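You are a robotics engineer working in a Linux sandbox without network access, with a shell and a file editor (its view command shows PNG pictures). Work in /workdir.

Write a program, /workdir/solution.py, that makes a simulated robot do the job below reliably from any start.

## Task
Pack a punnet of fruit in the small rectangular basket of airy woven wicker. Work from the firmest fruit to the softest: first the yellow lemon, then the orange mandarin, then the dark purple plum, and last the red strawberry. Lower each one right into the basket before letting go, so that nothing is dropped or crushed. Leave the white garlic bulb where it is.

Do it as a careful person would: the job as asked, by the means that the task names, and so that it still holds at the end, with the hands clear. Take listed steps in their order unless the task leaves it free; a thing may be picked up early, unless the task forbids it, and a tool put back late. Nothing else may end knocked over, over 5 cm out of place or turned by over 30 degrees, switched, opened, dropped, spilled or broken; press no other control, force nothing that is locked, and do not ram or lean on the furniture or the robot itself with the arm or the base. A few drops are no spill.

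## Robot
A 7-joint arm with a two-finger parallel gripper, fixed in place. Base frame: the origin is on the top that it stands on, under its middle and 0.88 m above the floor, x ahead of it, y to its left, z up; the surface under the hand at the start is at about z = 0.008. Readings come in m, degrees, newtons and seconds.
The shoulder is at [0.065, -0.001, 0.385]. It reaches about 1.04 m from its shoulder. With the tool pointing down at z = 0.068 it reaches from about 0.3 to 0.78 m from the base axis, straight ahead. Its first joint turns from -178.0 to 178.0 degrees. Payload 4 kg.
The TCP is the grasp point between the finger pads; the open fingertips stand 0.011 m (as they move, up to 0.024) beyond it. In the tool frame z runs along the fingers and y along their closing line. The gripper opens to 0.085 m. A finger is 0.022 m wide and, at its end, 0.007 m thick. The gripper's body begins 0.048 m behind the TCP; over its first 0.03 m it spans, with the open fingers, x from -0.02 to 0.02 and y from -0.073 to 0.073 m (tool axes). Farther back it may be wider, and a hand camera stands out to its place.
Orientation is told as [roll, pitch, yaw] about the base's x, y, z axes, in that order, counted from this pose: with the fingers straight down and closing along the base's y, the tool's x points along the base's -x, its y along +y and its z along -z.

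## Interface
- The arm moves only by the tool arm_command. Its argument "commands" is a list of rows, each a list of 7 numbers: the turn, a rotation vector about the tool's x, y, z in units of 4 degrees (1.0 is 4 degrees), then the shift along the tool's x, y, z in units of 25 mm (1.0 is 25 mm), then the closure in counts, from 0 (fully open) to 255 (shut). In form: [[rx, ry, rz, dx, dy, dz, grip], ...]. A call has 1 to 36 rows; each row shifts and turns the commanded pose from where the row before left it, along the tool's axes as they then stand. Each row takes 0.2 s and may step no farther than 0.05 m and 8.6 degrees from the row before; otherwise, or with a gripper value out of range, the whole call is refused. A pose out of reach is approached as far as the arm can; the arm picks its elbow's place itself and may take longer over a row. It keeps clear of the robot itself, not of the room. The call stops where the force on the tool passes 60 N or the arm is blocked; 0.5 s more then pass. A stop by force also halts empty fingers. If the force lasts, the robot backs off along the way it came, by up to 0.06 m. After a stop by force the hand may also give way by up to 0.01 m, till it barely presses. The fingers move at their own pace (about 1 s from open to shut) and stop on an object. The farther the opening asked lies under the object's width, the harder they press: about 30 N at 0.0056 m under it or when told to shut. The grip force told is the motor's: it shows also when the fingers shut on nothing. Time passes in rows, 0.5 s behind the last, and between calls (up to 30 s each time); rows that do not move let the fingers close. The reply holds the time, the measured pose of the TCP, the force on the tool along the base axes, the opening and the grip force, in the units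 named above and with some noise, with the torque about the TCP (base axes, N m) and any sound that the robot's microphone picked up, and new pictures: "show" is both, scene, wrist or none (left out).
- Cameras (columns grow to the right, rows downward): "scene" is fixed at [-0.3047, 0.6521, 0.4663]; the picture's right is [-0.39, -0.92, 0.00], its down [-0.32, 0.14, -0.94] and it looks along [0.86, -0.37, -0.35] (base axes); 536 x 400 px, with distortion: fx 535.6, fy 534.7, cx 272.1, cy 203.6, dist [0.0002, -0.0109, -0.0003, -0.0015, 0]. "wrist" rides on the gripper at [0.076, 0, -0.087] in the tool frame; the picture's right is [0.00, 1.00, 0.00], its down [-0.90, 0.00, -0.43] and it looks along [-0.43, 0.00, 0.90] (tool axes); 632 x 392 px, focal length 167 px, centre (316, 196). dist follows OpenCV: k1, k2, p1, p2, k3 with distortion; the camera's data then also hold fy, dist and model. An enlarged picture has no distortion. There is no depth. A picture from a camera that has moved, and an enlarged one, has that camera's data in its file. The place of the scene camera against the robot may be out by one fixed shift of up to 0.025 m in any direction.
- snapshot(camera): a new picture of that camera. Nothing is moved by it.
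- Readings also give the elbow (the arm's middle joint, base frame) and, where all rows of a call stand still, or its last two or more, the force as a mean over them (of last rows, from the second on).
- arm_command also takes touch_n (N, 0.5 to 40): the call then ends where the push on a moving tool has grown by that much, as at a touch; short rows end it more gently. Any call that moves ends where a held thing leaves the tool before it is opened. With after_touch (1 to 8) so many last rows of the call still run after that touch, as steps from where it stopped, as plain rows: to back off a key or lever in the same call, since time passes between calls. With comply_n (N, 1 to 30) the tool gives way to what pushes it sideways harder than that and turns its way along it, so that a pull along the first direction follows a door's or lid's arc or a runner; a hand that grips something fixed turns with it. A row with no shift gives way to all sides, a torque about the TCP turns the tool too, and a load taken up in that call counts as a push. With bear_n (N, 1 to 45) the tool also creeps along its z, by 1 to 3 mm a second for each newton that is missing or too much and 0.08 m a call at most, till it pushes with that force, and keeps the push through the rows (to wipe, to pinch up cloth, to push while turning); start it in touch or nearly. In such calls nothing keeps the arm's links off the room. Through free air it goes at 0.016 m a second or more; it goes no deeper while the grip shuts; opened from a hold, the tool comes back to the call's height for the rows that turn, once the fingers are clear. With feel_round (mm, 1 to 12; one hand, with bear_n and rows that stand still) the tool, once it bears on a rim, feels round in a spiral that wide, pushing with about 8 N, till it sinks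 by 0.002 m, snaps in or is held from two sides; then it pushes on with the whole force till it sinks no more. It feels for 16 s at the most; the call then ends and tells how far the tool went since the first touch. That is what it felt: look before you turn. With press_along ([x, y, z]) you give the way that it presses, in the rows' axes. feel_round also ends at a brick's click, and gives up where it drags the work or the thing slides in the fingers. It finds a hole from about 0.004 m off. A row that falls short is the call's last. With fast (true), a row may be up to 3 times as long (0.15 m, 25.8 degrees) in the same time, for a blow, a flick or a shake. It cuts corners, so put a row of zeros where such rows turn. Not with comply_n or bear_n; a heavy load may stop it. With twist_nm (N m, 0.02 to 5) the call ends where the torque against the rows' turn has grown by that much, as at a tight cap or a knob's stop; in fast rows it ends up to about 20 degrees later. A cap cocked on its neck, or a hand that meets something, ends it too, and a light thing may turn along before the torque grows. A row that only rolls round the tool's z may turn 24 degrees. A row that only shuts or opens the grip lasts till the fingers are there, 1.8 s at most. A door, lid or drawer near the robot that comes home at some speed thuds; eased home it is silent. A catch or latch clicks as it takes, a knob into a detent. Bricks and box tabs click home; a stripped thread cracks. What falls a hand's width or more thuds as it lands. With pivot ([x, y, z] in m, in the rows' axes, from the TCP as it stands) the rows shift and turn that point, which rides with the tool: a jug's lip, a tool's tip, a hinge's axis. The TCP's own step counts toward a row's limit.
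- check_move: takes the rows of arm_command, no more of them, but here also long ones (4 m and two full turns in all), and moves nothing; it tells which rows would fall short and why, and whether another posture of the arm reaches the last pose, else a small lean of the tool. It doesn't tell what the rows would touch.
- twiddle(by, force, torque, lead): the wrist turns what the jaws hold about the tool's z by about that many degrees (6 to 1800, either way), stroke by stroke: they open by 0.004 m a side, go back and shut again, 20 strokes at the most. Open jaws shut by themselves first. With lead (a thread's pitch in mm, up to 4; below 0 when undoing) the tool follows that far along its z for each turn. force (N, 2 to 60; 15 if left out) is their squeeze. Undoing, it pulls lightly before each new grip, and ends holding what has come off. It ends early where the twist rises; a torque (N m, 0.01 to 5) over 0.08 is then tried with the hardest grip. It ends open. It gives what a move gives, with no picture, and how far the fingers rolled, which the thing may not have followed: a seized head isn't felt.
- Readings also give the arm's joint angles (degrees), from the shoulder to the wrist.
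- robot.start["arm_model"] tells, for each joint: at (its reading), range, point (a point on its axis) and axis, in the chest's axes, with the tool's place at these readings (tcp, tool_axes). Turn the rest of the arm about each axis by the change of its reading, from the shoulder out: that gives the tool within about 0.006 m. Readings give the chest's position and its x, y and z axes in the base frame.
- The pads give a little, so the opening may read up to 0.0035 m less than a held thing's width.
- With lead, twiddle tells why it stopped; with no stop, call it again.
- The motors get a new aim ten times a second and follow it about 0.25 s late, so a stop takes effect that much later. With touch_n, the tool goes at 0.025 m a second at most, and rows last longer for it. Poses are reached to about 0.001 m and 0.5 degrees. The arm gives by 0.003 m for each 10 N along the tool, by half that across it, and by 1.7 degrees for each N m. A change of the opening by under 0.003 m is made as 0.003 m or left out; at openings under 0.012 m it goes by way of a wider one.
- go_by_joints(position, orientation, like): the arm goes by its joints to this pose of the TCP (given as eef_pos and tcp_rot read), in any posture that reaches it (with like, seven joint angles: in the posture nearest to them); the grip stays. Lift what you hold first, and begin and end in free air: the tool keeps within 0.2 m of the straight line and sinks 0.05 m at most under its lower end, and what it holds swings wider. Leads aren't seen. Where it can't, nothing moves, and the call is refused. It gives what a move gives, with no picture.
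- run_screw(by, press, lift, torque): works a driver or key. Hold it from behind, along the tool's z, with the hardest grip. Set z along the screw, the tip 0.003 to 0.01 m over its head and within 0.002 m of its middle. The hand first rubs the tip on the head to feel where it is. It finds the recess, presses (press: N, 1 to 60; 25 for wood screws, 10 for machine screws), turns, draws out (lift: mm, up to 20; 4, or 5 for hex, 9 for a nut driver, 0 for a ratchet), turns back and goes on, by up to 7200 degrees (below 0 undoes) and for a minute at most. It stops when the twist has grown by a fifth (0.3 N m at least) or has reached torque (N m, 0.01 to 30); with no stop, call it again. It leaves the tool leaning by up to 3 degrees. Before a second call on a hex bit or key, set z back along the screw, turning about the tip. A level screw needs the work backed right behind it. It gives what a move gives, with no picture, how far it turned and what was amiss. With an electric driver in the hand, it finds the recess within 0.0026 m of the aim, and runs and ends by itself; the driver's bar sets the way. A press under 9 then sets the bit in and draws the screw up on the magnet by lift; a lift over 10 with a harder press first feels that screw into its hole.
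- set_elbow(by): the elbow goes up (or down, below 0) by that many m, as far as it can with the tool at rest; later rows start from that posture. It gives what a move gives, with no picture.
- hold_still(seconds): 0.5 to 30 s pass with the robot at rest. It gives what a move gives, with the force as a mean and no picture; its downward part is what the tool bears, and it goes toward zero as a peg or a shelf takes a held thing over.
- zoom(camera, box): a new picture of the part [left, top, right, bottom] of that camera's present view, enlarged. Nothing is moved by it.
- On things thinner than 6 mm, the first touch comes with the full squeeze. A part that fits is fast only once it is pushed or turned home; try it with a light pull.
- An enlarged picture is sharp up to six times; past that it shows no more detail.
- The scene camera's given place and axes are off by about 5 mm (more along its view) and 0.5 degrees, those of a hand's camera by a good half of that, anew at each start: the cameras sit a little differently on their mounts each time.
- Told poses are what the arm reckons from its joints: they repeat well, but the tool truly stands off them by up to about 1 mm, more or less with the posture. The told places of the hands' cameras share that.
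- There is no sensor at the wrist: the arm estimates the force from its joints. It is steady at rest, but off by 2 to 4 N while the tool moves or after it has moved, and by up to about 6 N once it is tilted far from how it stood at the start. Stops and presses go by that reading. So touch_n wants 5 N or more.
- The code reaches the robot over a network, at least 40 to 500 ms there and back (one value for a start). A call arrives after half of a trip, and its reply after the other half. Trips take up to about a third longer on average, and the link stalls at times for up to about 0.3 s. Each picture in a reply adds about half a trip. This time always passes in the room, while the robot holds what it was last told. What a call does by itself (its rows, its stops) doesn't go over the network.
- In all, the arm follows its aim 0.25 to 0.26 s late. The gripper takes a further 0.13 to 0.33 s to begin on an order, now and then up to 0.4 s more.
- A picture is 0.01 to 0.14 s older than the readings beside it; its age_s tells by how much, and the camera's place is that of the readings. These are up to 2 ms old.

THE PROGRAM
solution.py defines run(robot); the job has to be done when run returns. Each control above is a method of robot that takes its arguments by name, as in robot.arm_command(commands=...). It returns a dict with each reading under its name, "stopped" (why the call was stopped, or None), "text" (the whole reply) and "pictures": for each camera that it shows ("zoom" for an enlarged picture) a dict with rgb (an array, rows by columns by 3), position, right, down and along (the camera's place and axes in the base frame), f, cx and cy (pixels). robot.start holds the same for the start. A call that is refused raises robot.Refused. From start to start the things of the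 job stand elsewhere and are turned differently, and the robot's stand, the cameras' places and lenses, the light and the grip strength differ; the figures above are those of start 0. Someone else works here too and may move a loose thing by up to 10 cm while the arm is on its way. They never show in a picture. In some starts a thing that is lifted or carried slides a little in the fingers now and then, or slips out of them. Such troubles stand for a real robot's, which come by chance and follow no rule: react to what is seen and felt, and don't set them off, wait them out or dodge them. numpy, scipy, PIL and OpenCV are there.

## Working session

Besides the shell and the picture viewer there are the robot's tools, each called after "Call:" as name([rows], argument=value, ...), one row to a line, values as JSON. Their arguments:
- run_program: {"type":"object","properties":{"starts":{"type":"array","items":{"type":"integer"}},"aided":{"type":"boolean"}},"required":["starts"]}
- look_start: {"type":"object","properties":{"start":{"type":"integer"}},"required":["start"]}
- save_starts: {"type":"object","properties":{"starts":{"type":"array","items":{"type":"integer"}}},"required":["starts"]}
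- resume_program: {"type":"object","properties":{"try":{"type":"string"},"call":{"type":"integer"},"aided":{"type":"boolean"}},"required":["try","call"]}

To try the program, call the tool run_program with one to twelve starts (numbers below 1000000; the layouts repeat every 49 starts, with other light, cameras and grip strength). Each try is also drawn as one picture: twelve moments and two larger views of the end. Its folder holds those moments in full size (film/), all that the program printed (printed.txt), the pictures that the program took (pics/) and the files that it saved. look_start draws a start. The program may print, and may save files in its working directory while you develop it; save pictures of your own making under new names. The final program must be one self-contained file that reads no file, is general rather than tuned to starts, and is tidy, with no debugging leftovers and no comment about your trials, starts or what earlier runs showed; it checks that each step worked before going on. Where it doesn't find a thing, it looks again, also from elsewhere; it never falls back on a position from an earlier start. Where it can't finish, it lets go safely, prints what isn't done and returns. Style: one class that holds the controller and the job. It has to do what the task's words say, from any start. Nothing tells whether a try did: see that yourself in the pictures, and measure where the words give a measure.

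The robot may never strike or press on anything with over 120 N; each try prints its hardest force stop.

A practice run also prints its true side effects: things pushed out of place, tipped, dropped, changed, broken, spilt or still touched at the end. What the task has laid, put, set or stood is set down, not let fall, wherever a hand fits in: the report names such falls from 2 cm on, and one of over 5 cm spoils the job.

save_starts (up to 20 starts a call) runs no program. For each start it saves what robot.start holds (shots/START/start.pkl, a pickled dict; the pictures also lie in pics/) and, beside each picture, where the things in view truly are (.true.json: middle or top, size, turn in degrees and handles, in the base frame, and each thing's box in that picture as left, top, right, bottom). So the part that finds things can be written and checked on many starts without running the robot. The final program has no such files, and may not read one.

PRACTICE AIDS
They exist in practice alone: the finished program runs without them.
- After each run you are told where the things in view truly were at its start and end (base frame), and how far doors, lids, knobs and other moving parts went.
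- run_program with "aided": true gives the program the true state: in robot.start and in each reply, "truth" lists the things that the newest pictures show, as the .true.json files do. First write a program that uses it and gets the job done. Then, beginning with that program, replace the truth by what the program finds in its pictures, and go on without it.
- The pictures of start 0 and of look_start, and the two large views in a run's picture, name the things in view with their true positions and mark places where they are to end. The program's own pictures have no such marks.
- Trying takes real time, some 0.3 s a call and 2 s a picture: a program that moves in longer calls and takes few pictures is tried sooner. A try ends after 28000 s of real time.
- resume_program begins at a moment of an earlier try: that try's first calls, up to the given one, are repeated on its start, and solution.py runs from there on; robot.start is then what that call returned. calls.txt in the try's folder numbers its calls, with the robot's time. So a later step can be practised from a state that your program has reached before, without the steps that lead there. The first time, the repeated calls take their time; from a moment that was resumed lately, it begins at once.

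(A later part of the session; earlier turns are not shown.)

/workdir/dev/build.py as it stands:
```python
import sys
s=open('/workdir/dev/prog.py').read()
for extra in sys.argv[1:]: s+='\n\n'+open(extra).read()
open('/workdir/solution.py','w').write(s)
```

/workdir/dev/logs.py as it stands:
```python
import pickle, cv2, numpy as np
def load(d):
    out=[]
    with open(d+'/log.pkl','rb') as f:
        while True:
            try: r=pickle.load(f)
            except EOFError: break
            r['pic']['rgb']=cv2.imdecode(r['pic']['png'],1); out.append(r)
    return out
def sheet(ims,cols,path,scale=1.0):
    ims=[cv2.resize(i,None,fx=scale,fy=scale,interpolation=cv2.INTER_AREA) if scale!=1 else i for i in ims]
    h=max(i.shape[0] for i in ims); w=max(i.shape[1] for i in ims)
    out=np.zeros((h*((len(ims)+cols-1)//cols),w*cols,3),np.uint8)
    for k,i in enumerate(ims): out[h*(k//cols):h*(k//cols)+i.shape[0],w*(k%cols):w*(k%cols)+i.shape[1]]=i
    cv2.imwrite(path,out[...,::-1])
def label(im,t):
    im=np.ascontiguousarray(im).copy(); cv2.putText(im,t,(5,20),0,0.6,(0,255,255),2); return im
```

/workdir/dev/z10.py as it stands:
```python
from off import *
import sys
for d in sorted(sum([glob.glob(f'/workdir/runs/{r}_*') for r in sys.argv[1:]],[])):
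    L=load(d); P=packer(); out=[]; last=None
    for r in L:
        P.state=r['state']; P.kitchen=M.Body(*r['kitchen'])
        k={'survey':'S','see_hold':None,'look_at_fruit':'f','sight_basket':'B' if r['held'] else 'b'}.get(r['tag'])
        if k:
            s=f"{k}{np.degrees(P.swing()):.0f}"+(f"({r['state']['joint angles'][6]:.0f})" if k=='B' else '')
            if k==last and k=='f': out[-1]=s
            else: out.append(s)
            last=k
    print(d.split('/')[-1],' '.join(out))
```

```bash
cd /workdir; python3 dev/build.py; cd dev; python3 z10.py 045; cd ..; grep -c go_by_joints runs/045_*/calls.txt | tr '\n' ' '; echo; for d in runs/045_*; do echo -n "$d "; grep "## room" $d/trace.txt | awk '{printf "%s ", $4}'; echo -n " | "; grep "## squeeze" $d/trace.txt | awk '{printf "%s ", $6}'; echo; done; grep -hv "\[\]$" runs/045_*/trace.txt | grep -v "##\|zoom\|snapshot" | sed 's/.*\(\[.[a-zA-Z].*\)$/\1/' | sed 's/[0-9.]\+/N/g' | sort | uniq -c | sort -rn | head
python3 - <<'EOF'
import sys; sys.path.insert(0,'/workdir/dev')
from off import *
J=np.array([r['state']['joint angles'] for d in glob.glob('/workdir/runs/045_*') for r in load(d) if r['tag'] not in ('find_kitchen',)])
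print(J.min(0),J.max(0))
EOF
```

```text
045_start105 S61 f55 B78(-97) B82(-76) b78 f71 B78(-97) B74(-88) b77 f75 B77(-97) B71(-89) b76 f75 B75(-97) B76(-78) b76
045_start108 S62 f53 B80(-102) B84(-86) b80 f79 B80(-102) B74(-87) b79 f70 B79(-103) B76(-95) b79 f78 B79(-102) B78(-82) b78
045_start112 S62 f53 B76(-60) B76(-41) b76 f74 B76(-61) B74(-56) b75 f74 B75(-62) B77(-38) b74 f65 B74(-61) B74(-50) b74
045_start123 S61 f54 B80(-142) B89(-154) b80 f77 B80(-142) B72(-146) b80 f75 B82(-141) B84(-146) b82 f80 B82(-141) B84(-156) b82
045_start126 S61 f48 B83(-142) B90(-151) b83 f82 B83(-143) B76(-147) b83 f69 B81(-142) B84(-152) b81 f79 B82(-142) B82(-154) b81
045_start271 S60 f71 B78(-139) B87(-151) b77 f75 B78(-139) B72(-145) b77 f51 B82(-138) B85(-145) b83 f81 B83(-140) B84(-148) b82
045_start33 S61 f67 B78(-143) B86(-155) b78 f74 B78(-142) B70(-147) b77 f47 B85(-142) B88(-156) b85 f83 B86(-142) B85(-152) b85
045_start82 S61 f67 B78(-142) B85(-151) b78 f74 B78(-142) B71(-147) b78 f48 B85(-142) B86(-148) b85 f83 B85(-142) B85(-152) b85
045_start83 S61 f59 B68(-53) B66(-29) b67 f66 B67(-53) B67(-50) b67 f68 B67(-53) B67(-33) b67 f64 B66(-53) B65(-41) b67
045_start84 S61 f60 B77(-142) B86(-154) b77 f78 B78(-143) B71(-147) b76 f41 B87(-142) B90(-150) b86 f85 B87(-142) B86(-152) b86
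runs/045_start105/calls.txt:2 runs/045_start108/calls.txt:2 runs/045_start112/calls.txt:2 runs/045_start123/calls.txt:2 runs/045_start126/calls.txt:2 runs/045_start271/calls.txt:2 runs/045_start33/calls.txt:3 runs/045_start82/calls.txt:3 runs/045_start83/calls.txt:1 runs/045_start84/calls.txt:3 
runs/045_start105 6.3 8.3 6.3 6.9 6.3  | 12.8 10.2 9.1 11.9 
runs/045_start108 6.5 7.9 7.5 7.5 6.8  | 12.4 13.4 7.5 13.0 
runs/045_start112 6.5 8.1 6.0 6.3 4.9  | 12.8 12.4 13.0 6.2 
runs/045_start123 5.8 8.1 3.1 4.5 5.6  | 7.1 6.6 8.0 6.7 
runs/045_start126 5.4 8.0 5.0 5.5 7.8  | 12.9 13.1 11.6 6.9 
runs/045_start271 5.8 8.2 4.8 5.6 6.6  | 15.4 18.0 15.2 12.6 
runs/045_start33 6.1 8.4 7.0 7.1 6.0  | 7.6 8.6 7.9 7.7 
runs/045_start82 5.7 8.4 6.3 6.8 8.1  | 14.8 12.6 12.4 12.3 
runs/045_start83 6.4 8.2 7.8 7.8 6.2  | 7.9 7.6 8.2 9.1 
runs/045_start84 5.7 8.2 5.8 6.4 6.8  | 13.2 10.8 10.5 11.1 
     39 ['mean force: [N, N, N]']
     33 ['mean force: [N, -N, N]']
     33 ['mean force: [-N, -N, N]']
     26 ['mean force: [-N, N, N]']
     17 ['mean force: [-N, -N, -N]']
     14 ['mean force: [N, -N, -N]']
     11 ['mean force: [N, N, -N]']
      5 ['mean force: [-N, N, -N]']
      5 ["stopped in row N: the force on the tool changed by as much as was asked; the commanded pose now lies on the row's line, as far along as the tool got"]
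[ -11.2   48.5   46.5   26.1 -100.1   56.5 -157.1] [107.6  90.8  93.4 128.1 -39.7  98.2 144.2]
```

```bash
cd /workdir; grep -A1 "stopped in row" runs/045_*/trace.txt | cut -c1-175; cmp solution.py dev/prog.py && md5sum solution.py
```

```text
runs/045_start105/trace.txt:65 123.2 arm_ (7, 90.0) {'touch_n': 6.0} [0.5368, 0.1881, 0.039] [13.7, 3.0, 68.9] j7 -84.9 F [-1.6, -1.6, 3.4] w 0.0579 10.2 ["stopped in row 7: t
runs/045_start105/trace.txt-66 124.5 hold  {'seconds': 0.5} [0.5368, 0.1881, 0.039] [13.7, 3.0, 68.9] j7 -84.9 F [-1.8, -1.6, 3.5] w 0.0579 10.2 ['mean force: [-1.81, -1.64, 3
--
runs/045_start108/trace.txt:62 131.9 arm_ (6, 90.0) {'touch_n': 6.0} [0.5351, 0.1891, 0.0387] [13.3, 0.0, 63.6] j7 -85.3 F [-1.4, -1.4, -1.5] w 0.0589 13.5 ["stopped in row 6:
runs/045_start108/trace.txt-63 133.4 hold  {'seconds': 0.5} [0.5351, 0.1891, 0.0387] [13.3, 0.0, 63.6] j7 -85.3 F [-1.4, -1.2, -1.5] w 0.0589 13.3 ['mean force: [-1.43, -1.31,
--
runs/045_start112/trace.txt:61 107.1 arm_ (7, 90.0) {'touch_n': 6.0} [0.4948, 0.1844, 0.0382] [14.2, -0.3, 99.0] j7 -53.2 F [-0.1, 0.6, 1.9] w 0.0583 13.2 ["stopped in row 7: 
runs/045_start112/trace.txt-62 108.3 hold  {'seconds': 0.5} [0.4949, 0.1842, 0.0382] [14.2, -0.3, 98.9] j7 -53.2 F [0.0, 0.4, 1.6] w 0.0583 12.0 ['mean force: [0.01, 0.44, 1.6
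--
runs/045_start112/trace.txt:90 149.6 arm_ (6, 134.0) {'touch_n': 6.0} [0.5538, 0.1626, 0.0466] [-2.1, 5.4, 109.1] j7 -37.2 F [-1.3, 0.4, 0.6] w 0.0445 12.6 ["stopped in row 6:
runs/045_start112/trace.txt-91 150.8 hold  {'seconds': 0.5} [0.5539, 0.1627, 0.0466] [-2.1, 5.4, 109.1] j7 -37.2 F [-1.3, 0.6, 0.5] w 0.0445 12.8 ['mean force: [-1.32, 0.53, 0
--
runs/045_start33/trace.txt:62 107.5 arm_ (6, 90.0) {'touch_n': 6.0} [0.6524, 0.1803, 0.0381] [14.3, 0.2, -0.1] j7 -147.3 F [1.4, 2.3, 2.6] w 0.0589 8.7 ["stopped in row 6: the
runs/045_start33/trace.txt-63 108.6 hold  {'seconds': 0.5} [0.6511, 0.1805, 0.038] [14.3, 0.2, -0.1] j7 -147.1 F [2.8, 1.6, 1.6] w 0.0589 8.5 ['mean force: [2.4, 1.69, 1.83]']
4f791bb47b1c4d9e7ec39e1707661f05  solution.py
```

Call:
run_program(starts=[39,40,41,42,43,44,45,46,47,48])

```text
start 39: the program ran to its end; ended at 185 s after 123 calls; force stops 0; side effects: none; picture: runs/046_start39/film.png
truly, at the start (base frame, m): lemon middle [0.307, 0.33, 0.036], turned -128.0 degrees; condiment basket middle [0.662, 0.12, 0.035], turned -90.0 degrees; mandarin middle [0.492, 0.382, 0.031], turned 61.0 degrees; plum middle [0.291, 0.454, 0.035], turned 127.0 degrees; strawberry middle [0.517, 0.654, 0.021], turned 140.0 degrees; garlic middle [0.3, 0.23, 0.023], turned -90.0 degrees
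truly, at the end (base frame, m): lemon middle [0.663, 0.054, 0.032], turned 6.0 degrees; condiment basket middle [0.662, 0.12, 0.035], turned -90.0 degrees; mandarin middle [0.649, 0.185, 0.027], turned 31.0 degrees; plum middle [0.684, 0.125, 0.031], turned 8.0 degrees; strawberry middle [0.636, 0.117, 0.017], turned 79.0 degrees; red mug middle [0.619, 0.395, 0.058], turned -60.0 degrees; small glass middle [0.62, 0.5, 0.036], turned -90.0 degrees; garlic middle [0.3, 0.23, 0.023], turned -90.0 degrees
truly, parts that move: corner drawer slides from 0 (shut) to 288 (open) mm: 0 at the start, 0 to 0 on the way, 0 at the end; tap lever turns from 0 (shut) to 28 (open) degrees: -0 at the start, -0 to -0 on the way, -0 at the end; tap spout turns from -10 (shut) to 70 (open) degrees: 0 at the start, 0 to 0 on the way, 0 at the end
All four fruits were set down in the basket.

start 40: the program ran to its end; ended at 212 s after 122 calls; force stops 0; side effects: none; picture: runs/046_start40/film.png
truly, at the start (base frame, m): lemon middle [0.44, 0.403, 0.036], turned 45.0 degrees; condiment basket middle [0.506, 0.171, 0.035], turned -175.0 degrees; mandarin middle [0.519, 0.651, 0.031], turned -101.0 degrees; plum middle [0.418, 0.577, 0.035], turned 7.0 degrees; strawberry middle [0.271, 0.623, 0.021], turned -123.0 degrees; toaster middle [0.379, -0.163, 0.125], turned -40.0 degrees; garlic middle [0.3, 0.23, 0.023], turned -90.0 degrees; toaster board middle [0.365, -0.18, 0.015], turned -130.0 degrees; large serving tray middle [0.534, -0.334, 0.175], turned -135.0 degrees
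truly, at the end (base frame, m): lemon middle [0.576, 0.173, 0.033], turned -81.0 degrees; condiment basket middle [0.506, 0.171, 0.035], turned -175.0 degrees; mandarin middle [0.439, 0.181, 0.027], turned 130.0 degrees; plum middle [0.502, 0.15, 0.031], turned -82.0 degrees; strawberry middle [0.51, 0.197, 0.017], turned 167.0 degrees; red mug middle [0.619, 0.395, 0.058], turned -60.0 degrees; small glass middle [0.62, 0.5, 0.036], turned -90.0 degrees; garlic middle [0.3, 0.23, 0.023], turned -90.0 degrees
All four fruits were set down in the basket.

start 41: the program ran to its end; ended at 225 s after 129 calls; force stops 0; side effects: none; picture: runs/046_start41/film.png
truly, at the start (base frame, m): lemon middle [0.468, 0.329, 0.036], turned -30.0 degrees; condiment basket middle [0.564, 0.124, 0.035], turned -180.0 degrees; mandarin middle [0.479, 0.559, 0.031], turned -29.0 degrees; plum middle [0.262, 0.389, 0.035], turned 87.0 degrees; strawberry middle [0.396, 0.642, 0.021], turned 150.0 degrees; toaster lever middle [0.359, -0.187, 0.157], slid to -0.0 (shut 0.0, open 0.076); toaster middle [0.379, -0.163, 0.125], turned -40.0 degrees; garlic middle [0.3, 0.23, 0.023], turned -90.0 degrees; toaster board middle [0.365, -0.18, 0.015], turned -130.0 degrees
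truly, at the end (base frame, m): lemon middle [0.635, 0.124, 0.033], turned -88.0 degrees; condiment basket middle [0.564, 0.124, 0.035], turned -180.0 degrees; mandarin middle [0.495, 0.136, 0.027], turned -87.0 degrees; plum middle [0.562, 0.103, 0.031], turned -73.0 degrees; strawberry middle [0.565, 0.151, 0.017], turned 0.0 degrees; red mug middle [0.619, 0.395, 0.058], turned -60.0 degrees; garlic middle [0.3, 0.23, 0.023], turned -90.0 degrees; small glass middle [0.62, 0.5, 0.036], turned -90.0 degrees
truly, parts that move: toaster lever slides from 0 (shut) to 76 (open) mm: -0 at the start, -0 to -0 on the way, -0 at the end
All four fruits were set down in the basket.

start 42: the program ran to its end; ended at 201 s after 129 calls; force stops 0; side effects: none; picture: runs/046_start42/film.png
truly, at the start (base frame, m): lemon middle [0.285, 0.496, 0.036], turned 11.0 degrees; condiment basket middle [0.662, 0.036, 0.035], turned 87.0 degrees; mandarin middle [0.492, 0.55, 0.031], turned -159.0 degrees; plum middle [0.384, 0.504, 0.035], turned 144.0 degrees; strawberry middle [0.313, 0.398, 0.021], turned 40.0 degrees; garlic middle [0.3, 0.23, 0.023], turned -90.0 degrees; red mug middle [0.619, 0.395, 0.058], turned -60.0 degrees
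truly, at the end (base frame, m): lemon middle [0.66, -0.034, 0.033], turned 179.0 degrees; condiment basket middle [0.662, 0.036, 0.035], turned 87.0 degrees; mandarin middle [0.654, 0.103, 0.027], turned 123.0 degrees; plum middle [0.686, 0.041, 0.031], turned -4.0 degrees; strawberry middle [0.641, 0.035, 0.017], turned -9.0 degrees; red mug middle [0.619, 0.395, 0.058], turned -60.0 degrees; small glass middle [0.62, 0.5, 0.036], turned -90.0 degrees; garlic middle [0.3, 0.23, 0.023], turned -90.0 degrees
truly, parts that move: toaster lever slides from 0 (shut) to 76 (open) mm: -0 at the start, -0 to -0 on the way, -0 at the end
All four fruits were set down in the basket.

start 43: the program ran to its end; ended at 181 s after 126 calls; force stops 0; side effects: none; picture: runs/046_start43/film.png
truly, at the start (base frame, m): lemon middle [0.428, 0.382, 0.036], turned -147.0 degrees; condiment basket middle [0.577, 0.18, 0.035], turned 159.0 degrees; mandarin middle [0.284, 0.599, 0.031], turned -2.0 degrees; plum middle [0.289, 0.414, 0.035], turned -112.0 degrees; strawberry middle [0.314, 0.5, 0.021], turned -86.0 degrees; garlic middle [0.3, 0.23, 0.023], turned -90.0 degrees; red mug middle [0.619, 0.395, 0.058], turned -60.0 degrees; small glass middle [0.62, 0.5, 0.036], turned -90.0 degrees
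truly, at the end (base frame, m): lemon middle [0.643, 0.16, 0.032], turned 78.0 degrees; condiment basket middle [0.577, 0.18, 0.035], turned 159.0 degrees; mandarin middle [0.507, 0.192, 0.027], turned -51.0 degrees; plum middle [0.581, 0.2, 0.031], turned -126.0 degrees; strawberry middle [0.571, 0.154, 0.017], turned -115.0 degrees; red mug middle [0.619, 0.395, 0.058], turned -60.0 degrees; small glass middle [0.62, 0.5, 0.036], turned -90.0 degrees; garlic middle [0.3, 0.23, 0.023], turned -90.0 degrees
All four fruits were set down in the basket.

start 44: the program ran to its end; ended at 189 s after 129 calls; force stops 0; side effects: none; picture: runs/046_start44/film.png
truly, at the start (base frame, m): lemon middle [0.471, 0.447, 0.036], turned -147.0 degrees; condiment basket middle [0.662, 0.12, 0.035], turned -90.0 degrees; mandarin middle [0.306, 0.518, 0.031], turned -145.0 degrees; plum middle [0.445, 0.606, 0.035], turned -144.0 degrees; strawberry middle [0.36, 0.645, 0.021], turned 21.0 degrees; toaster middle [0.379, -0.163, 0.125], turned -40.0 degrees; garlic middle [0.3, 0.23, 0.023], turned -90.0 degrees; toaster board middle [0.365, -0.18, 0.015], turned -130.0 degrees; large serving tray middle [0.534, -0.334, 0.175], turned -135.0 degrees
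truly, at the end (base frame, m): lemon middle [0.662, 0.056, 0.032], turned 6.0 degrees; condiment basket middle [0.662, 0.12, 0.035], turned -90.0 degrees; mandarin middle [0.648, 0.184, 0.027], turned 159.0 degrees; plum middle [0.686, 0.126, 0.031], turned 166.0 degrees; strawberry middle [0.642, 0.116, 0.017], turned -74.0 degrees; red mug middle [0.619, 0.395, 0.058], turned -60.0 degrees; small glass middle [0.62, 0.5, 0.036], turned -90.0 degrees; garlic middle [0.3, 0.23, 0.023], turned -90.0 degrees
truly, parts that move: tap spout turns from -10 (shut) to 70 (open) degrees: 0 at the start, 0 to 0 on the way, 0 at the end
All four fruits were set down in the basket.

start 45: the program ran to its end; ended at 228 s after 126 calls; force stops 0; side effects: none; picture: runs/046_start45/film.png
truly, at the start (base frame, m): lemon middle [0.612, -0.086, 0.036], turned 167.0 degrees; condiment basket middle [0.518, -0.431, 0.035], turned -135.0 degrees; mandarin middle [0.755, 0.112, 0.031], turned 45.0 degrees; plum middle [0.521, 0.1, 0.035], turned 114.0 degrees; strawberry middle [0.678, 0.177, 0.021], turned -10.0 degrees; garlic middle [0.375, -0.049, 0.023], turned -135.0 degrees; red mug middle [0.717, -0.158, 0.058], turned -105.0 degrees; small glass middle [0.792, -0.085, 0.036], turned -135.0 degrees
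truly, at the end (base frame, m): lemon middle [0.472, -0.482, 0.033], turned 138.0 degrees; condiment basket middle [0.518, -0.431, 0.035], turned -135.0 degrees; mandarin middle [0.558, -0.374, 0.027], turned -36.0 degrees; plum middle [0.537, -0.442, 0.031], turned -41.0 degrees; strawberry middle [0.5, -0.418, 0.017], turned -90.0 degrees; red mug middle [0.717, -0.158, 0.058], turned -105.0 degrees; small glass middle [0.792, -0.085, 0.036], turned -135.0 degrees; garlic middle [0.375, -0.049, 0.023], turned -135.0 degrees
truly, parts that move: tap spout turns from -10 (shut) to 70 (open) degrees: 0 at the start, 0 to 0 on the way, 0 at the end
All four fruits were set down in the basket.

start 46: the program ran to its end; ended at 181 s after 122 calls; force stops 0; side effects: none; picture: runs/046_start46/film.png
truly, at the start (base frame, m): lemon middle [0.503, 0.64, 0.036], turned 48.0 degrees; condiment basket middle [0.491, 0.214, 0.035], turned -180.0 degrees; mandarin middle [0.336, 0.651, 0.031], turned 104.0 degrees; plum middle [0.301, 0.539, 0.035], turned -65.0 degrees; strawberry middle [0.25, 0.424, 0.021], turned 134.0 degrees; garlic middle [0.3, 0.23, 0.023], turned -90.0 degrees
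truly, at the end (base frame, m): lemon middle [0.564, 0.217, 0.033], turned -83.0 degrees; condiment basket middle [0.491, 0.214, 0.035], turned -180.0 degrees; mandarin middle [0.425, 0.228, 0.027], turned 32.0 degrees; plum middle [0.489, 0.197, 0.031], turned -83.0 degrees; strawberry middle [0.5, 0.246, 0.017], turned 115.0 degrees; red mug middle [0.619, 0.395, 0.058], turned -60.0 degrees; small glass middle [0.62, 0.5, 0.036], turned -90.0 degrees; garlic middle [0.3, 0.23, 0.023], turned -90.0 degrees
All four fruits were set down in the basket.

start 47: the program ran to its end; ended at 172 s after 123 calls; force stops 0; side effects: none; picture: runs/046_start47/film.png
truly, at the start (base frame, m): lemon middle [0.466, 0.388, 0.036], turned 99.0 degrees; condiment basket middle [0.564, 0.167, 0.035], turned -19.0 degrees; mandarin middle [0.398, 0.518, 0.031], turned 171.0 degrees; plum middle [0.25, 0.559, 0.035], turned 20.0 degrees; strawberry middle [0.335, 0.623, 0.021], turned 164.0 degrees; garlic middle [0.3, 0.23, 0.023], turned -90.0 degrees
truly, at the end (base frame, m): lemon middle [0.625, 0.145, 0.032], turned 76.0 degrees; condiment basket middle [0.564, 0.167, 0.035], turned -19.0 degrees; mandarin middle [0.498, 0.173, 0.027], turned 129.0 degrees; plum middle [0.566, 0.191, 0.031], turned -117.0 degrees; strawberry middle [0.557, 0.144, 0.017], turned 96.0 degrees; red mug middle [0.619, 0.395, 0.058], turned -60.0 degrees; garlic middle [0.3, 0.23, 0.023], turned -90.0 degrees; small glass middle [0.62, 0.5, 0.036], turned -90.0 degrees
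All four fruits were set down in the basket.

start 48: the program ran to its end; ended at 210 s after 130 calls; force stops 0; side effects: none; picture: runs/046_start48/film.png
truly, at the start (base frame, m): lemon middle [0.484, 0.532, 0.036], turned -101.0 degrees; condiment basket middle [0.677, 0.073, 0.035], turned -90.0 degrees; mandarin middle [0.484, 0.671, 0.031], turned -168.0 degrees; plum middle [0.352, 0.348, 0.035], turned 138.0 degrees; strawberry middle [0.387, 0.655, 0.021], turned 8.0 degrees; toaster middle [0.379, -0.163, 0.125], turned -40.0 degrees; garlic middle [0.3, 0.23, 0.023], turned -90.0 degrees; toaster board middle [0.365, -0.18, 0.015], turned -130.0 degrees; large serving tray middle [0.534, -0.334, 0.175], turned -135.0 degrees
truly, at the end (base frame, m): lemon middle [0.677, 0.004, 0.032], turned 2.0 degrees; condiment basket middle [0.675, 0.072, 0.035], turned -91.0 degrees; mandarin middle [0.66, 0.139, 0.027], turned 132.0 degrees; plum middle [0.687, 0.082, 0.031], turned -10.0 degrees; strawberry middle [0.645, 0.073, 0.017], turned -72.0 degrees; red mug middle [0.619, 0.395, 0.058], turned -60.0 degrees; small glass middle [0.62, 0.5, 0.036], turned -90.0 degrees; garlic middle [0.3, 0.23, 0.023], turned -90.0 degrees
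truly, parts that move: tap lever turns from 0 (shut) to 28 (open) degrees: -0 at the start, -0 to -0 on the way, -0 at the end; tap spout turns from -10 (shut) to 70 (open) degrees: 0 at the start, 0 to 0 on the way, 0 at the end
All four fruits were set down in the basket.
```

```bash
cd /workdir; cmp solution.py dev/prog.py && md5sum solution.py; python3 - <<'EOF'
import numpy as np, cv2, glob
E={39:((.662,.12,-90),[(.663,.054,.032),(.649,.185,.027),(.684,.125,.031),(.636,.117,.017)]),
40:((.506,.171,-175),[(.576,.173,.033),(.439,.181,.027),(.502,.15,.031),(.51,.197,.017)]),
41:((.564,.124,-180),[(.635,.124,.033),(.495,.136,.027),(.562,.103,.031),(.565,.151,.017)]),
42:((.662,.036,87),[(.66,-.034,.033),(.654,.103,.027),(.686,.041,.031),(.641,.035,.017)]),
43:((.577,.18,159),[(.643,.16,.032),(.507,.192,.027),(.581,.2,.031),(.571,.154,.017)]),
44:((.662,.12,-90),[(.662,.056,.032),(.648,.184,.027),(.686,.126,.031),(.642,.116,.017)]),
45:((.518,-.431,-135),[(.472,-.482,.033),(.558,-.374,.027),(.537,-.442,.031),(.5,-.418,.017)]),
46:((.491,.214,-180),[(.564,.217,.033),(.425,.228,.027),(.489,.197,.031),(.5,.246,.017)]),
47:((.564,.167,-19),[(.625,.145,.032),(.498,.173,.027),(.566,.191,.031),(.557,.144,.017)]),
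48:((.675,.072,-91),[(.677,.004,.032),(.66,.139,.027),(.687,.082,.031),(.645,.073,.017)])}
tiles=[]
for n,((x,y,h),F) in E.items():
    h=np.radians(h); R=np.array([[np.cos(h),-np.sin(h)],[np.sin(h),np.cos(h)]]); F=np.array(F)
    L=(F[:,:2]-[x,y])@R; print(n,(1000*np.abs(L).max(0)).round(),'inside',bool((np.abs(L)<[.125,.055]).all()),'gap to floor mm',(1000*(F[:,2]-.004-[.028,.023,.0265,.0135])).round(1))
    p=sorted(glob.glob(f'runs/046_start{n}/pics/*.png'))[-1]; im=cv2.imread(p)
    s=min(400/im.shape[1],260/im.shape[0]); im=cv2.resize(im,None,fx=s,fy=s); t=np.zeros((260,400,3),np.uint8); t[:im.shape[0],:im.shape[1]]=im[:260,:400]
    cv2.putText(t,str(n),(5,22),0,.8,(0,255,0),2); tiles.append(t)
tiles+=[np.zeros_like(t)]*2
cv2.imwrite('pics/final10.png',np.vstack([np.hstack(tiles[i:i+4]) for i in (0,4,8)]))
EOF
```

```text
4f791bb47b1c4d9e7ec39e1707661f05  solution.py
39 [66. 26.] inside True gap to floor mm [ 0.   0.   0.5 -0.5]
40 [70. 26.] inside True gap to floor mm [ 1.   0.   0.5 -0.5]
41 [71. 27.] inside True gap to floor mm [ 1.   0.   0.5 -0.5]
42 [70. 24.] inside True gap to floor mm [ 1.   0.   0.5 -0.5]
43 [70. 26.] inside True gap to floor mm [ 0.   0.   0.5 -0.5]
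44 [64. 24.] inside True gap to floor mm [ 0.   0.   0.5 -0.5]
45 [69. 22.] inside True gap to floor mm [ 1.   0.   0.5 -0.5]
46 [73. 32.] inside True gap to floor mm [ 1.   0.   0.5 -0.5]
47 [65. 24.] inside True gap to floor mm [ 0.   0.   0.5 -0.5]
48 [68. 30.] inside True gap to floor mm [ 0.   0.   0.5 -0.5]
```

View /workdir/pics/final10.png

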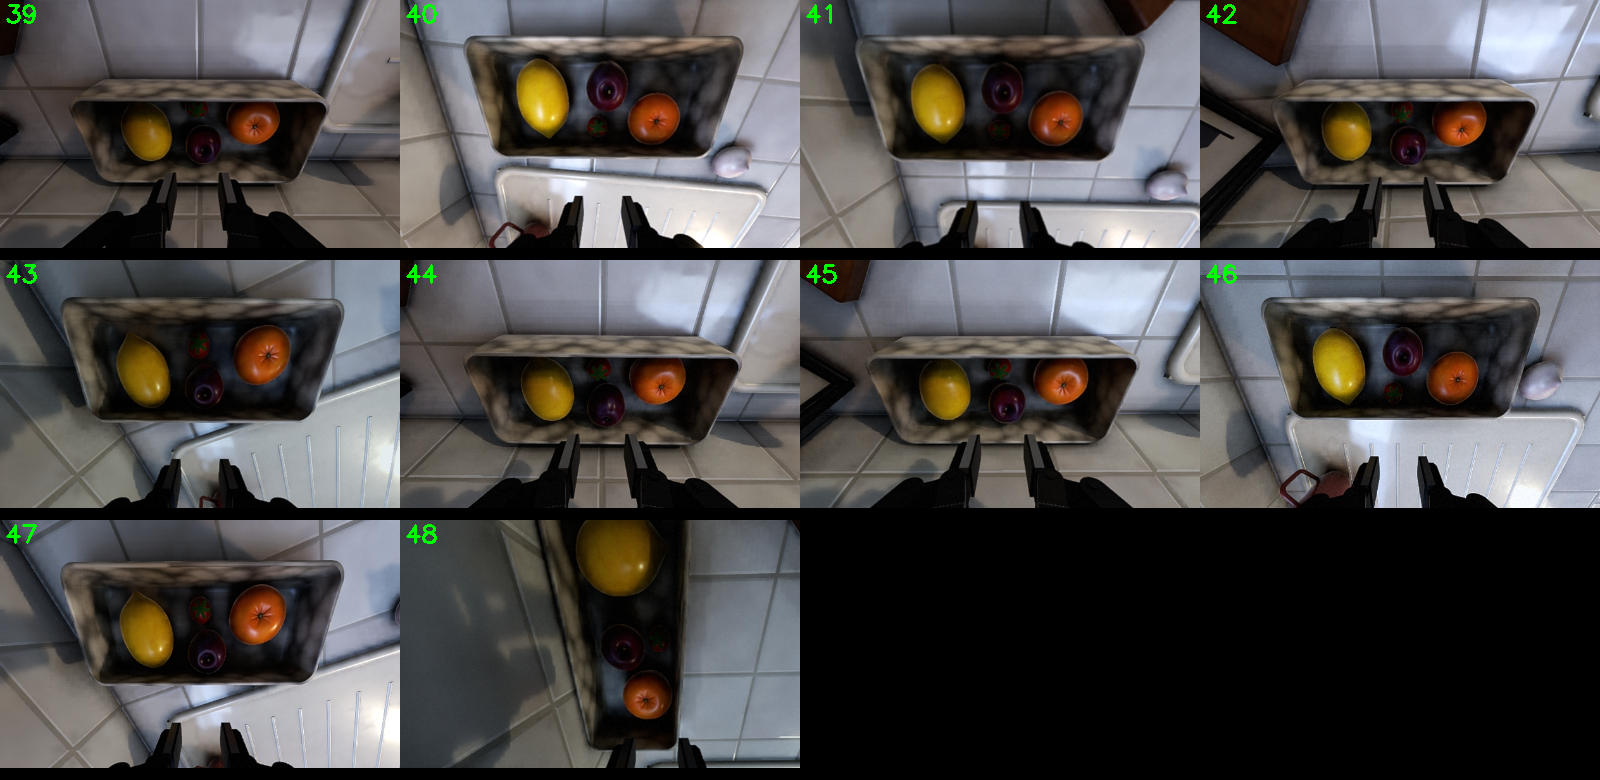

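View /workdir/runs/046_start48/film.png

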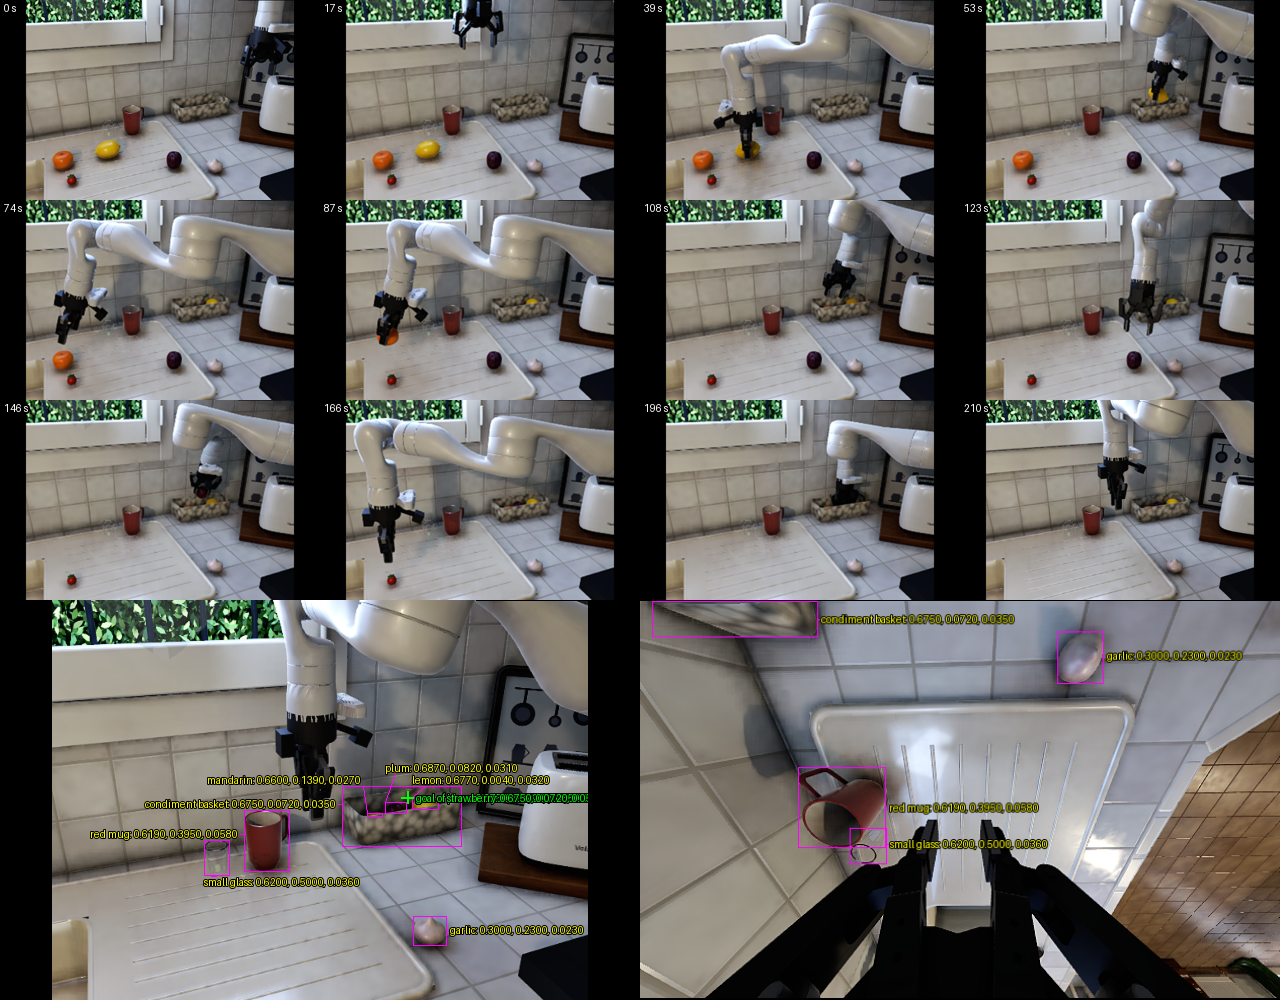

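Call:
run_program(starts=[97,146,195,91,140,94,131,180])

```text
start 97: the program ran to its end; ended at 231 s after 126 calls; force stops 0; side effects: none; picture: runs/047_start97/film.png
truly, at the start (base frame, m): lemon middle [0.484, 0.532, 0.036], turned -101.0 degrees; condiment basket middle [0.677, 0.072, 0.035], turned -90.0 degrees; mandarin middle [0.484, 0.671, 0.031], turned -169.0 degrees; plum middle [0.352, 0.348, 0.035], turned 138.0 degrees; strawberry middle [0.387, 0.655, 0.021], turned 8.0 degrees; toaster lever middle [0.359, -0.187, 0.157], slid to -0.0 (shut 0.0, open 0.076); toaster middle [0.379, -0.163, 0.125], turned -40.0 degrees; garlic middle [0.3, 0.23, 0.023], turned -90.0 degrees; toaster board middle [0.365, -0.18, 0.015], turned -130.0 degrees
truly, at the end (base frame, m): lemon middle [0.681, 0.01, 0.032], turned 16.0 degrees; condiment basket middle [0.677, 0.072, 0.035], turned -90.0 degrees; mandarin middle [0.664, 0.14, 0.027], turned 133.0 degrees; plum middle [0.701, 0.081, 0.031], turned -62.0 degrees; strawberry middle [0.657, 0.073, 0.017], turned -69.0 degrees; red mug middle [0.619, 0.395, 0.058], turned -60.0 degrees; garlic middle [0.3, 0.23, 0.023], turned -90.0 degrees; small glass middle [0.62, 0.5, 0.036], turned -90.0 degrees
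truly, parts that move: toaster lever slides from 0 (shut) to 76 (open) mm: -0 at the start, -0 to -0 on the way, -0 at the end; tap spout turns from -10 (shut) to 70 (open) degrees: 0 at the start, 0 to 0 on the way, 0 at the end
All four fruits were set down in the basket.

start 146: the program ran to its end; ended at 207 s after 129 calls; force stops 0; side effects: none; picture: runs/047_start146/film.png
truly, at the start (base frame, m): lemon middle [0.484, 0.532, 0.036], turned -101.0 degrees; condiment basket middle [0.677, 0.072, 0.035], turned -90.0 degrees; mandarin middle [0.484, 0.671, 0.031], turned -169.0 degrees; plum middle [0.352, 0.348, 0.035], turned 138.0 degrees; strawberry middle [0.387, 0.655, 0.021], turned 8.0 degrees; garlic middle [0.3, 0.23, 0.023], turned -90.0 degrees
truly, at the end (base frame, m): lemon middle [0.684, 0.004, 0.032], turned 1.0 degrees; condiment basket middle [0.677, 0.072, 0.035], turned -90.0 degrees; mandarin middle [0.658, 0.138, 0.027], turned 133.0 degrees; plum middle [0.699, 0.078, 0.031], turned -56.0 degrees; strawberry middle [0.654, 0.068, 0.017], turned -63.0 degrees; red mug middle [0.619, 0.395, 0.058], turned -60.0 degrees; small glass middle [0.62, 0.5, 0.036], turned -90.0 degrees; garlic middle [0.3, 0.23, 0.023], turned -90.0 degrees
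truly, parts that move: tap spout turns from -10 (shut) to 70 (open) degrees: 0 at the start, 0 to 0 on the way, 0 at the end
All four fruits were set down in the basket.

start 195: the program ran to its end; ended at 263 s after 143 calls; force stops 0; side effects: strawberry broken; picture: runs/047_start195/film.png
truly, at the start (base frame, m): lemon middle [0.484, 0.532, 0.036], turned -101.0 degrees; condiment basket middle [0.677, 0.072, 0.035], turned -90.0 degrees; mandarin middle [0.484, 0.671, 0.031], turned -169.0 degrees; plum middle [0.352, 0.348, 0.035], turned 138.0 degrees; strawberry middle [0.387, 0.655, 0.021], turned 8.0 degrees
truly, at the end (base frame, m): lemon middle [0.681, 0.004, 0.032], turned 24.0 degrees; condiment basket middle [0.676, 0.072, 0.035], turned -91.0 degrees; mandarin middle [0.662, 0.138, 0.027], turned 137.0 degrees; plum middle [0.689, 0.08, 0.031], turned -94.0 degrees; strawberry middle [0.644, 0.069, 0.017], turned -134.0 degrees; red mug middle [0.619, 0.395, 0.058], turned -60.0 degrees; small glass middle [0.62, 0.5, 0.036], turned -90.0 degrees; garlic middle [0.3, 0.23, 0.023], turned -90.0 degrees
truly, parts that move: tap spout turns from -10 (shut) to 70 (open) degrees: 0 at the start, 0 to 0 on the way, 0 at the end
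strawberry: the fingers closed beside the strawberry
All four fruits were set down in the basket.

start 91: the program ran to its end; ended at 224 s after 130 calls; force stops 0; side effects: none; picture: runs/047_start91/film.png
truly, at the start (base frame, m): lemon middle [0.285, 0.496, 0.036], turned 11.0 degrees; condiment basket middle [0.662, 0.036, 0.035], turned 87.0 degrees; mandarin middle [0.492, 0.55, 0.031], turned -159.0 degrees; plum middle [0.384, 0.504, 0.035], turned 144.0 degrees; strawberry middle [0.313, 0.398, 0.021], turned 40.0 degrees; garlic middle [0.3, 0.23, 0.023], turned -90.0 degrees; red mug middle [0.619, 0.395, 0.058], turned -60.0 degrees; small glass middle [0.62, 0.5, 0.036], turned -90.0 degrees
truly, at the end (base frame, m): lemon middle [0.659, -0.036, 0.033], turned 179.0 degrees; condiment basket middle [0.662, 0.036, 0.035], turned 87.0 degrees; mandarin middle [0.654, 0.101, 0.027], turned 120.0 degrees; plum middle [0.686, 0.04, 0.031], turned -30.0 degrees; strawberry middle [0.64, 0.032, 0.017], turned -74.0 degrees; red mug middle [0.619, 0.395, 0.058], turned -60.0 degrees; garlic middle [0.3, 0.23, 0.023], turned -90.0 degrees; small glass middle [0.62, 0.5, 0.036], turned -90.0 degrees
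truly, parts that move: toaster lever slides from 0 (shut) to 76 (open) mm: -0 at the start, -0 to -0 on the way, -0 at the end
strawberry: the strawberry is not where it was
All four fruits were set down in the basket.

start 140: the program ran to its end; ended at 201 s after 129 calls; force stops 0; side effects: none; picture: runs/047_start140/film.png
truly, at the start (base frame, m): lemon middle [0.285, 0.496, 0.036], turned 11.0 degrees; condiment basket middle [0.662, 0.036, 0.035], turned 87.0 degrees; mandarin middle [0.492, 0.55, 0.031], turned -159.0 degrees; plum middle [0.384, 0.504, 0.035], turned 144.0 degrees; strawberry middle [0.313, 0.398, 0.021], turned 40.0 degrees; red mug middle [0.619, 0.395, 0.058], turned -60.0 degrees; garlic middle [0.3, 0.23, 0.023], turned -90.0 degrees; small glass middle [0.62, 0.5, 0.036], turned -90.0 degrees
truly, at the end (base frame, m): lemon middle [0.661, -0.035, 0.033], turned 180.0 degrees; condiment basket middle [0.662, 0.036, 0.035], turned 87.0 degrees; mandarin middle [0.653, 0.102, 0.027], turned 122.0 degrees; plum middle [0.686, 0.04, 0.031], turned -8.0 degrees; strawberry middle [0.642, 0.031, 0.017], turned -9.0 degrees; red mug middle [0.619, 0.395, 0.058], turned -60.0 degrees; small glass middle [0.62, 0.5, 0.036], turned -90.0 degrees; garlic middle [0.3, 0.23, 0.023], turned -90.0 degrees
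All four fruits were set down in the basket.

start 94: the program ran to its end; ended at 206 s after 122 calls; force stops 0; side effects: none; picture: runs/047_start94/film.png
truly, at the start (base frame, m): lemon middle [0.612, -0.086, 0.036], turned 167.0 degrees; condiment basket middle [0.518, -0.431, 0.035], turned -135.0 degrees; mandarin middle [0.755, 0.112, 0.031], turned 45.0 degrees; plum middle [0.521, 0.1, 0.035], turned 114.0 degrees; strawberry middle [0.678, 0.178, 0.021], turned -10.0 degrees; garlic middle [0.375, -0.049, 0.023], turned -135.0 degrees
truly, at the end (base frame, m): lemon middle [0.469, -0.486, 0.032], turned 136.0 degrees; condiment basket middle [0.518, -0.431, 0.035], turned -135.0 degrees; mandarin middle [0.559, -0.372, 0.027], turned -33.0 degrees; plum middle [0.537, -0.441, 0.031], turned -35.0 degrees; strawberry middle [0.498, -0.415, 0.017], turned -87.0 degrees; red mug middle [0.717, -0.158, 0.058], turned -105.0 degrees; small glass middle [0.792, -0.085, 0.036], turned -135.0 degrees; garlic middle [0.375, -0.049, 0.023], turned -135.0 degrees
truly, parts that move: tap spout turns from -10 (shut) to 70 (open) degrees: 0 at the start, 0 to 0 on the way, 0 at the end
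All four fruits were set down in the basket.

start 131: the program ran to its end; ended at 204 s after 127 calls; force stops 0; side effects: none; picture: runs/047_start131/film.png
truly, at the start (base frame, m): lemon middle [0.453, 0.392, 0.036], turned -39.0 degrees; condiment basket middle [0.662, 0.12, 0.035], turned -90.0 degrees; mandarin middle [0.262, 0.628, 0.031], turned 115.0 degrees; plum middle [0.278, 0.462, 0.035], turned 64.0 degrees; strawberry middle [0.356, 0.529, 0.021], turned -122.0 degrees; toaster middle [0.379, -0.163, 0.125], turned -40.0 degrees; garlic middle [0.3, 0.23, 0.023], turned -90.0 degrees; toaster board middle [0.365, -0.18, 0.015], turned -130.0 degrees
truly, at the end (base frame, m): lemon middle [0.665, 0.048, 0.033], turned -177.0 degrees; condiment basket middle [0.662, 0.12, 0.035], turned -90.0 degrees; mandarin middle [0.649, 0.188, 0.027], turned 34.0 degrees; plum middle [0.685, 0.124, 0.031], turned -175.0 degrees; strawberry middle [0.641, 0.114, 0.017], turned 179.0 degrees; red mug middle [0.619, 0.395, 0.058], turned -60.0 degrees; garlic middle [0.3, 0.23, 0.023], turned -90.0 degrees; small glass middle [0.62, 0.5, 0.036], turned -90.0 degrees
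All four fruits were set down in the basket.

start 180: the program ran to its end; ended at 207 s after 132 calls; force stops 0; side effects: none; picture: runs/047_start180/film.png
truly, at the start (base frame, m): lemon middle [0.453, 0.392, 0.036], turned -39.0 degrees; condiment basket middle [0.662, 0.12, 0.035], turned -90.0 degrees; mandarin middle [0.262, 0.628, 0.031], turned 115.0 degrees; plum middle [0.278, 0.462, 0.035], turned 64.0 degrees; strawberry middle [0.356, 0.529, 0.021], turned -122.0 degrees; garlic middle [0.3, 0.23, 0.023], turned -90.0 degrees
truly, at the end (base frame, m): lemon middle [0.666, 0.049, 0.033], turned -178.0 degrees; condiment basket middle [0.662, 0.12, 0.035], turned -90.0 degrees; mandarin middle [0.648, 0.189, 0.027], turned 34.0 degrees; plum middle [0.685, 0.124, 0.031], turned 23.0 degrees; strawberry middle [0.636, 0.119, 0.017], turned 179.0 degrees; red mug middle [0.619, 0.395, 0.058], turned -60.0 degrees; garlic middle [0.3, 0.23, 0.023], turned -90.0 degrees; small glass middle [0.62, 0.5, 0.036], turned -90.0 degrees
All four fruits were set down in the basket.
```

```bash
cd /workdir; sed -n 92,143p runs/047_start195/calls.txt | awk '{printf "%s:%s:%s  ", $1,$2,substr($4,1,4)}'; echo; ls runs/047_start195/pics | grep png | tail -24 | tr '\n' ' '; python3 - <<'EOF'
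import numpy as np, cv2, glob, os
ps=sorted(glob.glob('/workdir/runs/047_start195/pics/*.png'))[-18:]
tiles=[]
for p in ps:
    im=cv2.imread(p); s=min(310/im.shape[1],280/im.shape[0]); im=cv2.resize(im,None,fx=s,fy=s,interpolation=cv2.INTER_AREA); t=np.zeros((280,310,3),np.uint8); t[:im.shape[0],:im.shape[1]]=im[:280,:310]
    cv2.putText(t,os.path.basename(p)[:8],(5,22),0,.7,(0,255,0),2); tiles.append(t)
cv2.imwrite('/workdir/pics/s195.png',np.vstack([np.hstack(tiles[i:i+6]) for i in (0,6,12)]))
EOF
```

```text
92:176.9:arm_  93:178.6:arm_  94:180.2:arm_  95:181.5:arm_  96:183.3:arm_  97:183.6:zoom  98:190.8:arm_  99:191.7:arm_  100:192.1:snap  101:192.7:zoom  102:194.6:arm_  103:195.8:arm_  104:196.1:zoom  105:198.8:arm_  106:199.2:zoom  107:201.4:arm_  108:202.7:hold  109:203.9:hold  110:205.5:arm_  111:207.1:arm_  112:210.0:arm_  113:210.3:snap  114:211.1:zoom  115:213.2:arm_  116:214.5:arm_  117:214.8:zoom  118:217.9:arm_  119:218.1:zoom  120:220.9:arm_  121:222.2:hold  122:223.5:hold  123:223.8:zoom  124:226.2:arm_  125:231.6:arm_  126:232.6:arm_  127:233.5:arm_  128:234.5:arm_  129:234.8:zoom  130:236.6:zoom  131:238.5:arm_  132:238.8:zoom  133:239.7:zoom  134:243.9:arm_  135:246.1:arm_  136:247.8:arm_  137:249.3:arm_  138:250.7:arm_  139:252.0:arm_  140:252.3:zoom  141:257.5:arm_  142:257.8:zoom  143:262.5:arm_  
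091_zoom.png 095_zoom.png 097_zoom.png 102_zoom.png 108_zoom.png 109_zoom.png 111_zoom.png 112_zoom.png 120_zoom.png 124_wrist.png 125_zoom.png 128_zoom.png 130_zoom.png 138_wrist.png 139_zoom.png 143_zoom.png 145_zoom.png 149_zoom.png 156_zoom.png 157_zoom.png 160_zoom.png 161_zoom.png 169_zoom.png 171_zoom.png 
```

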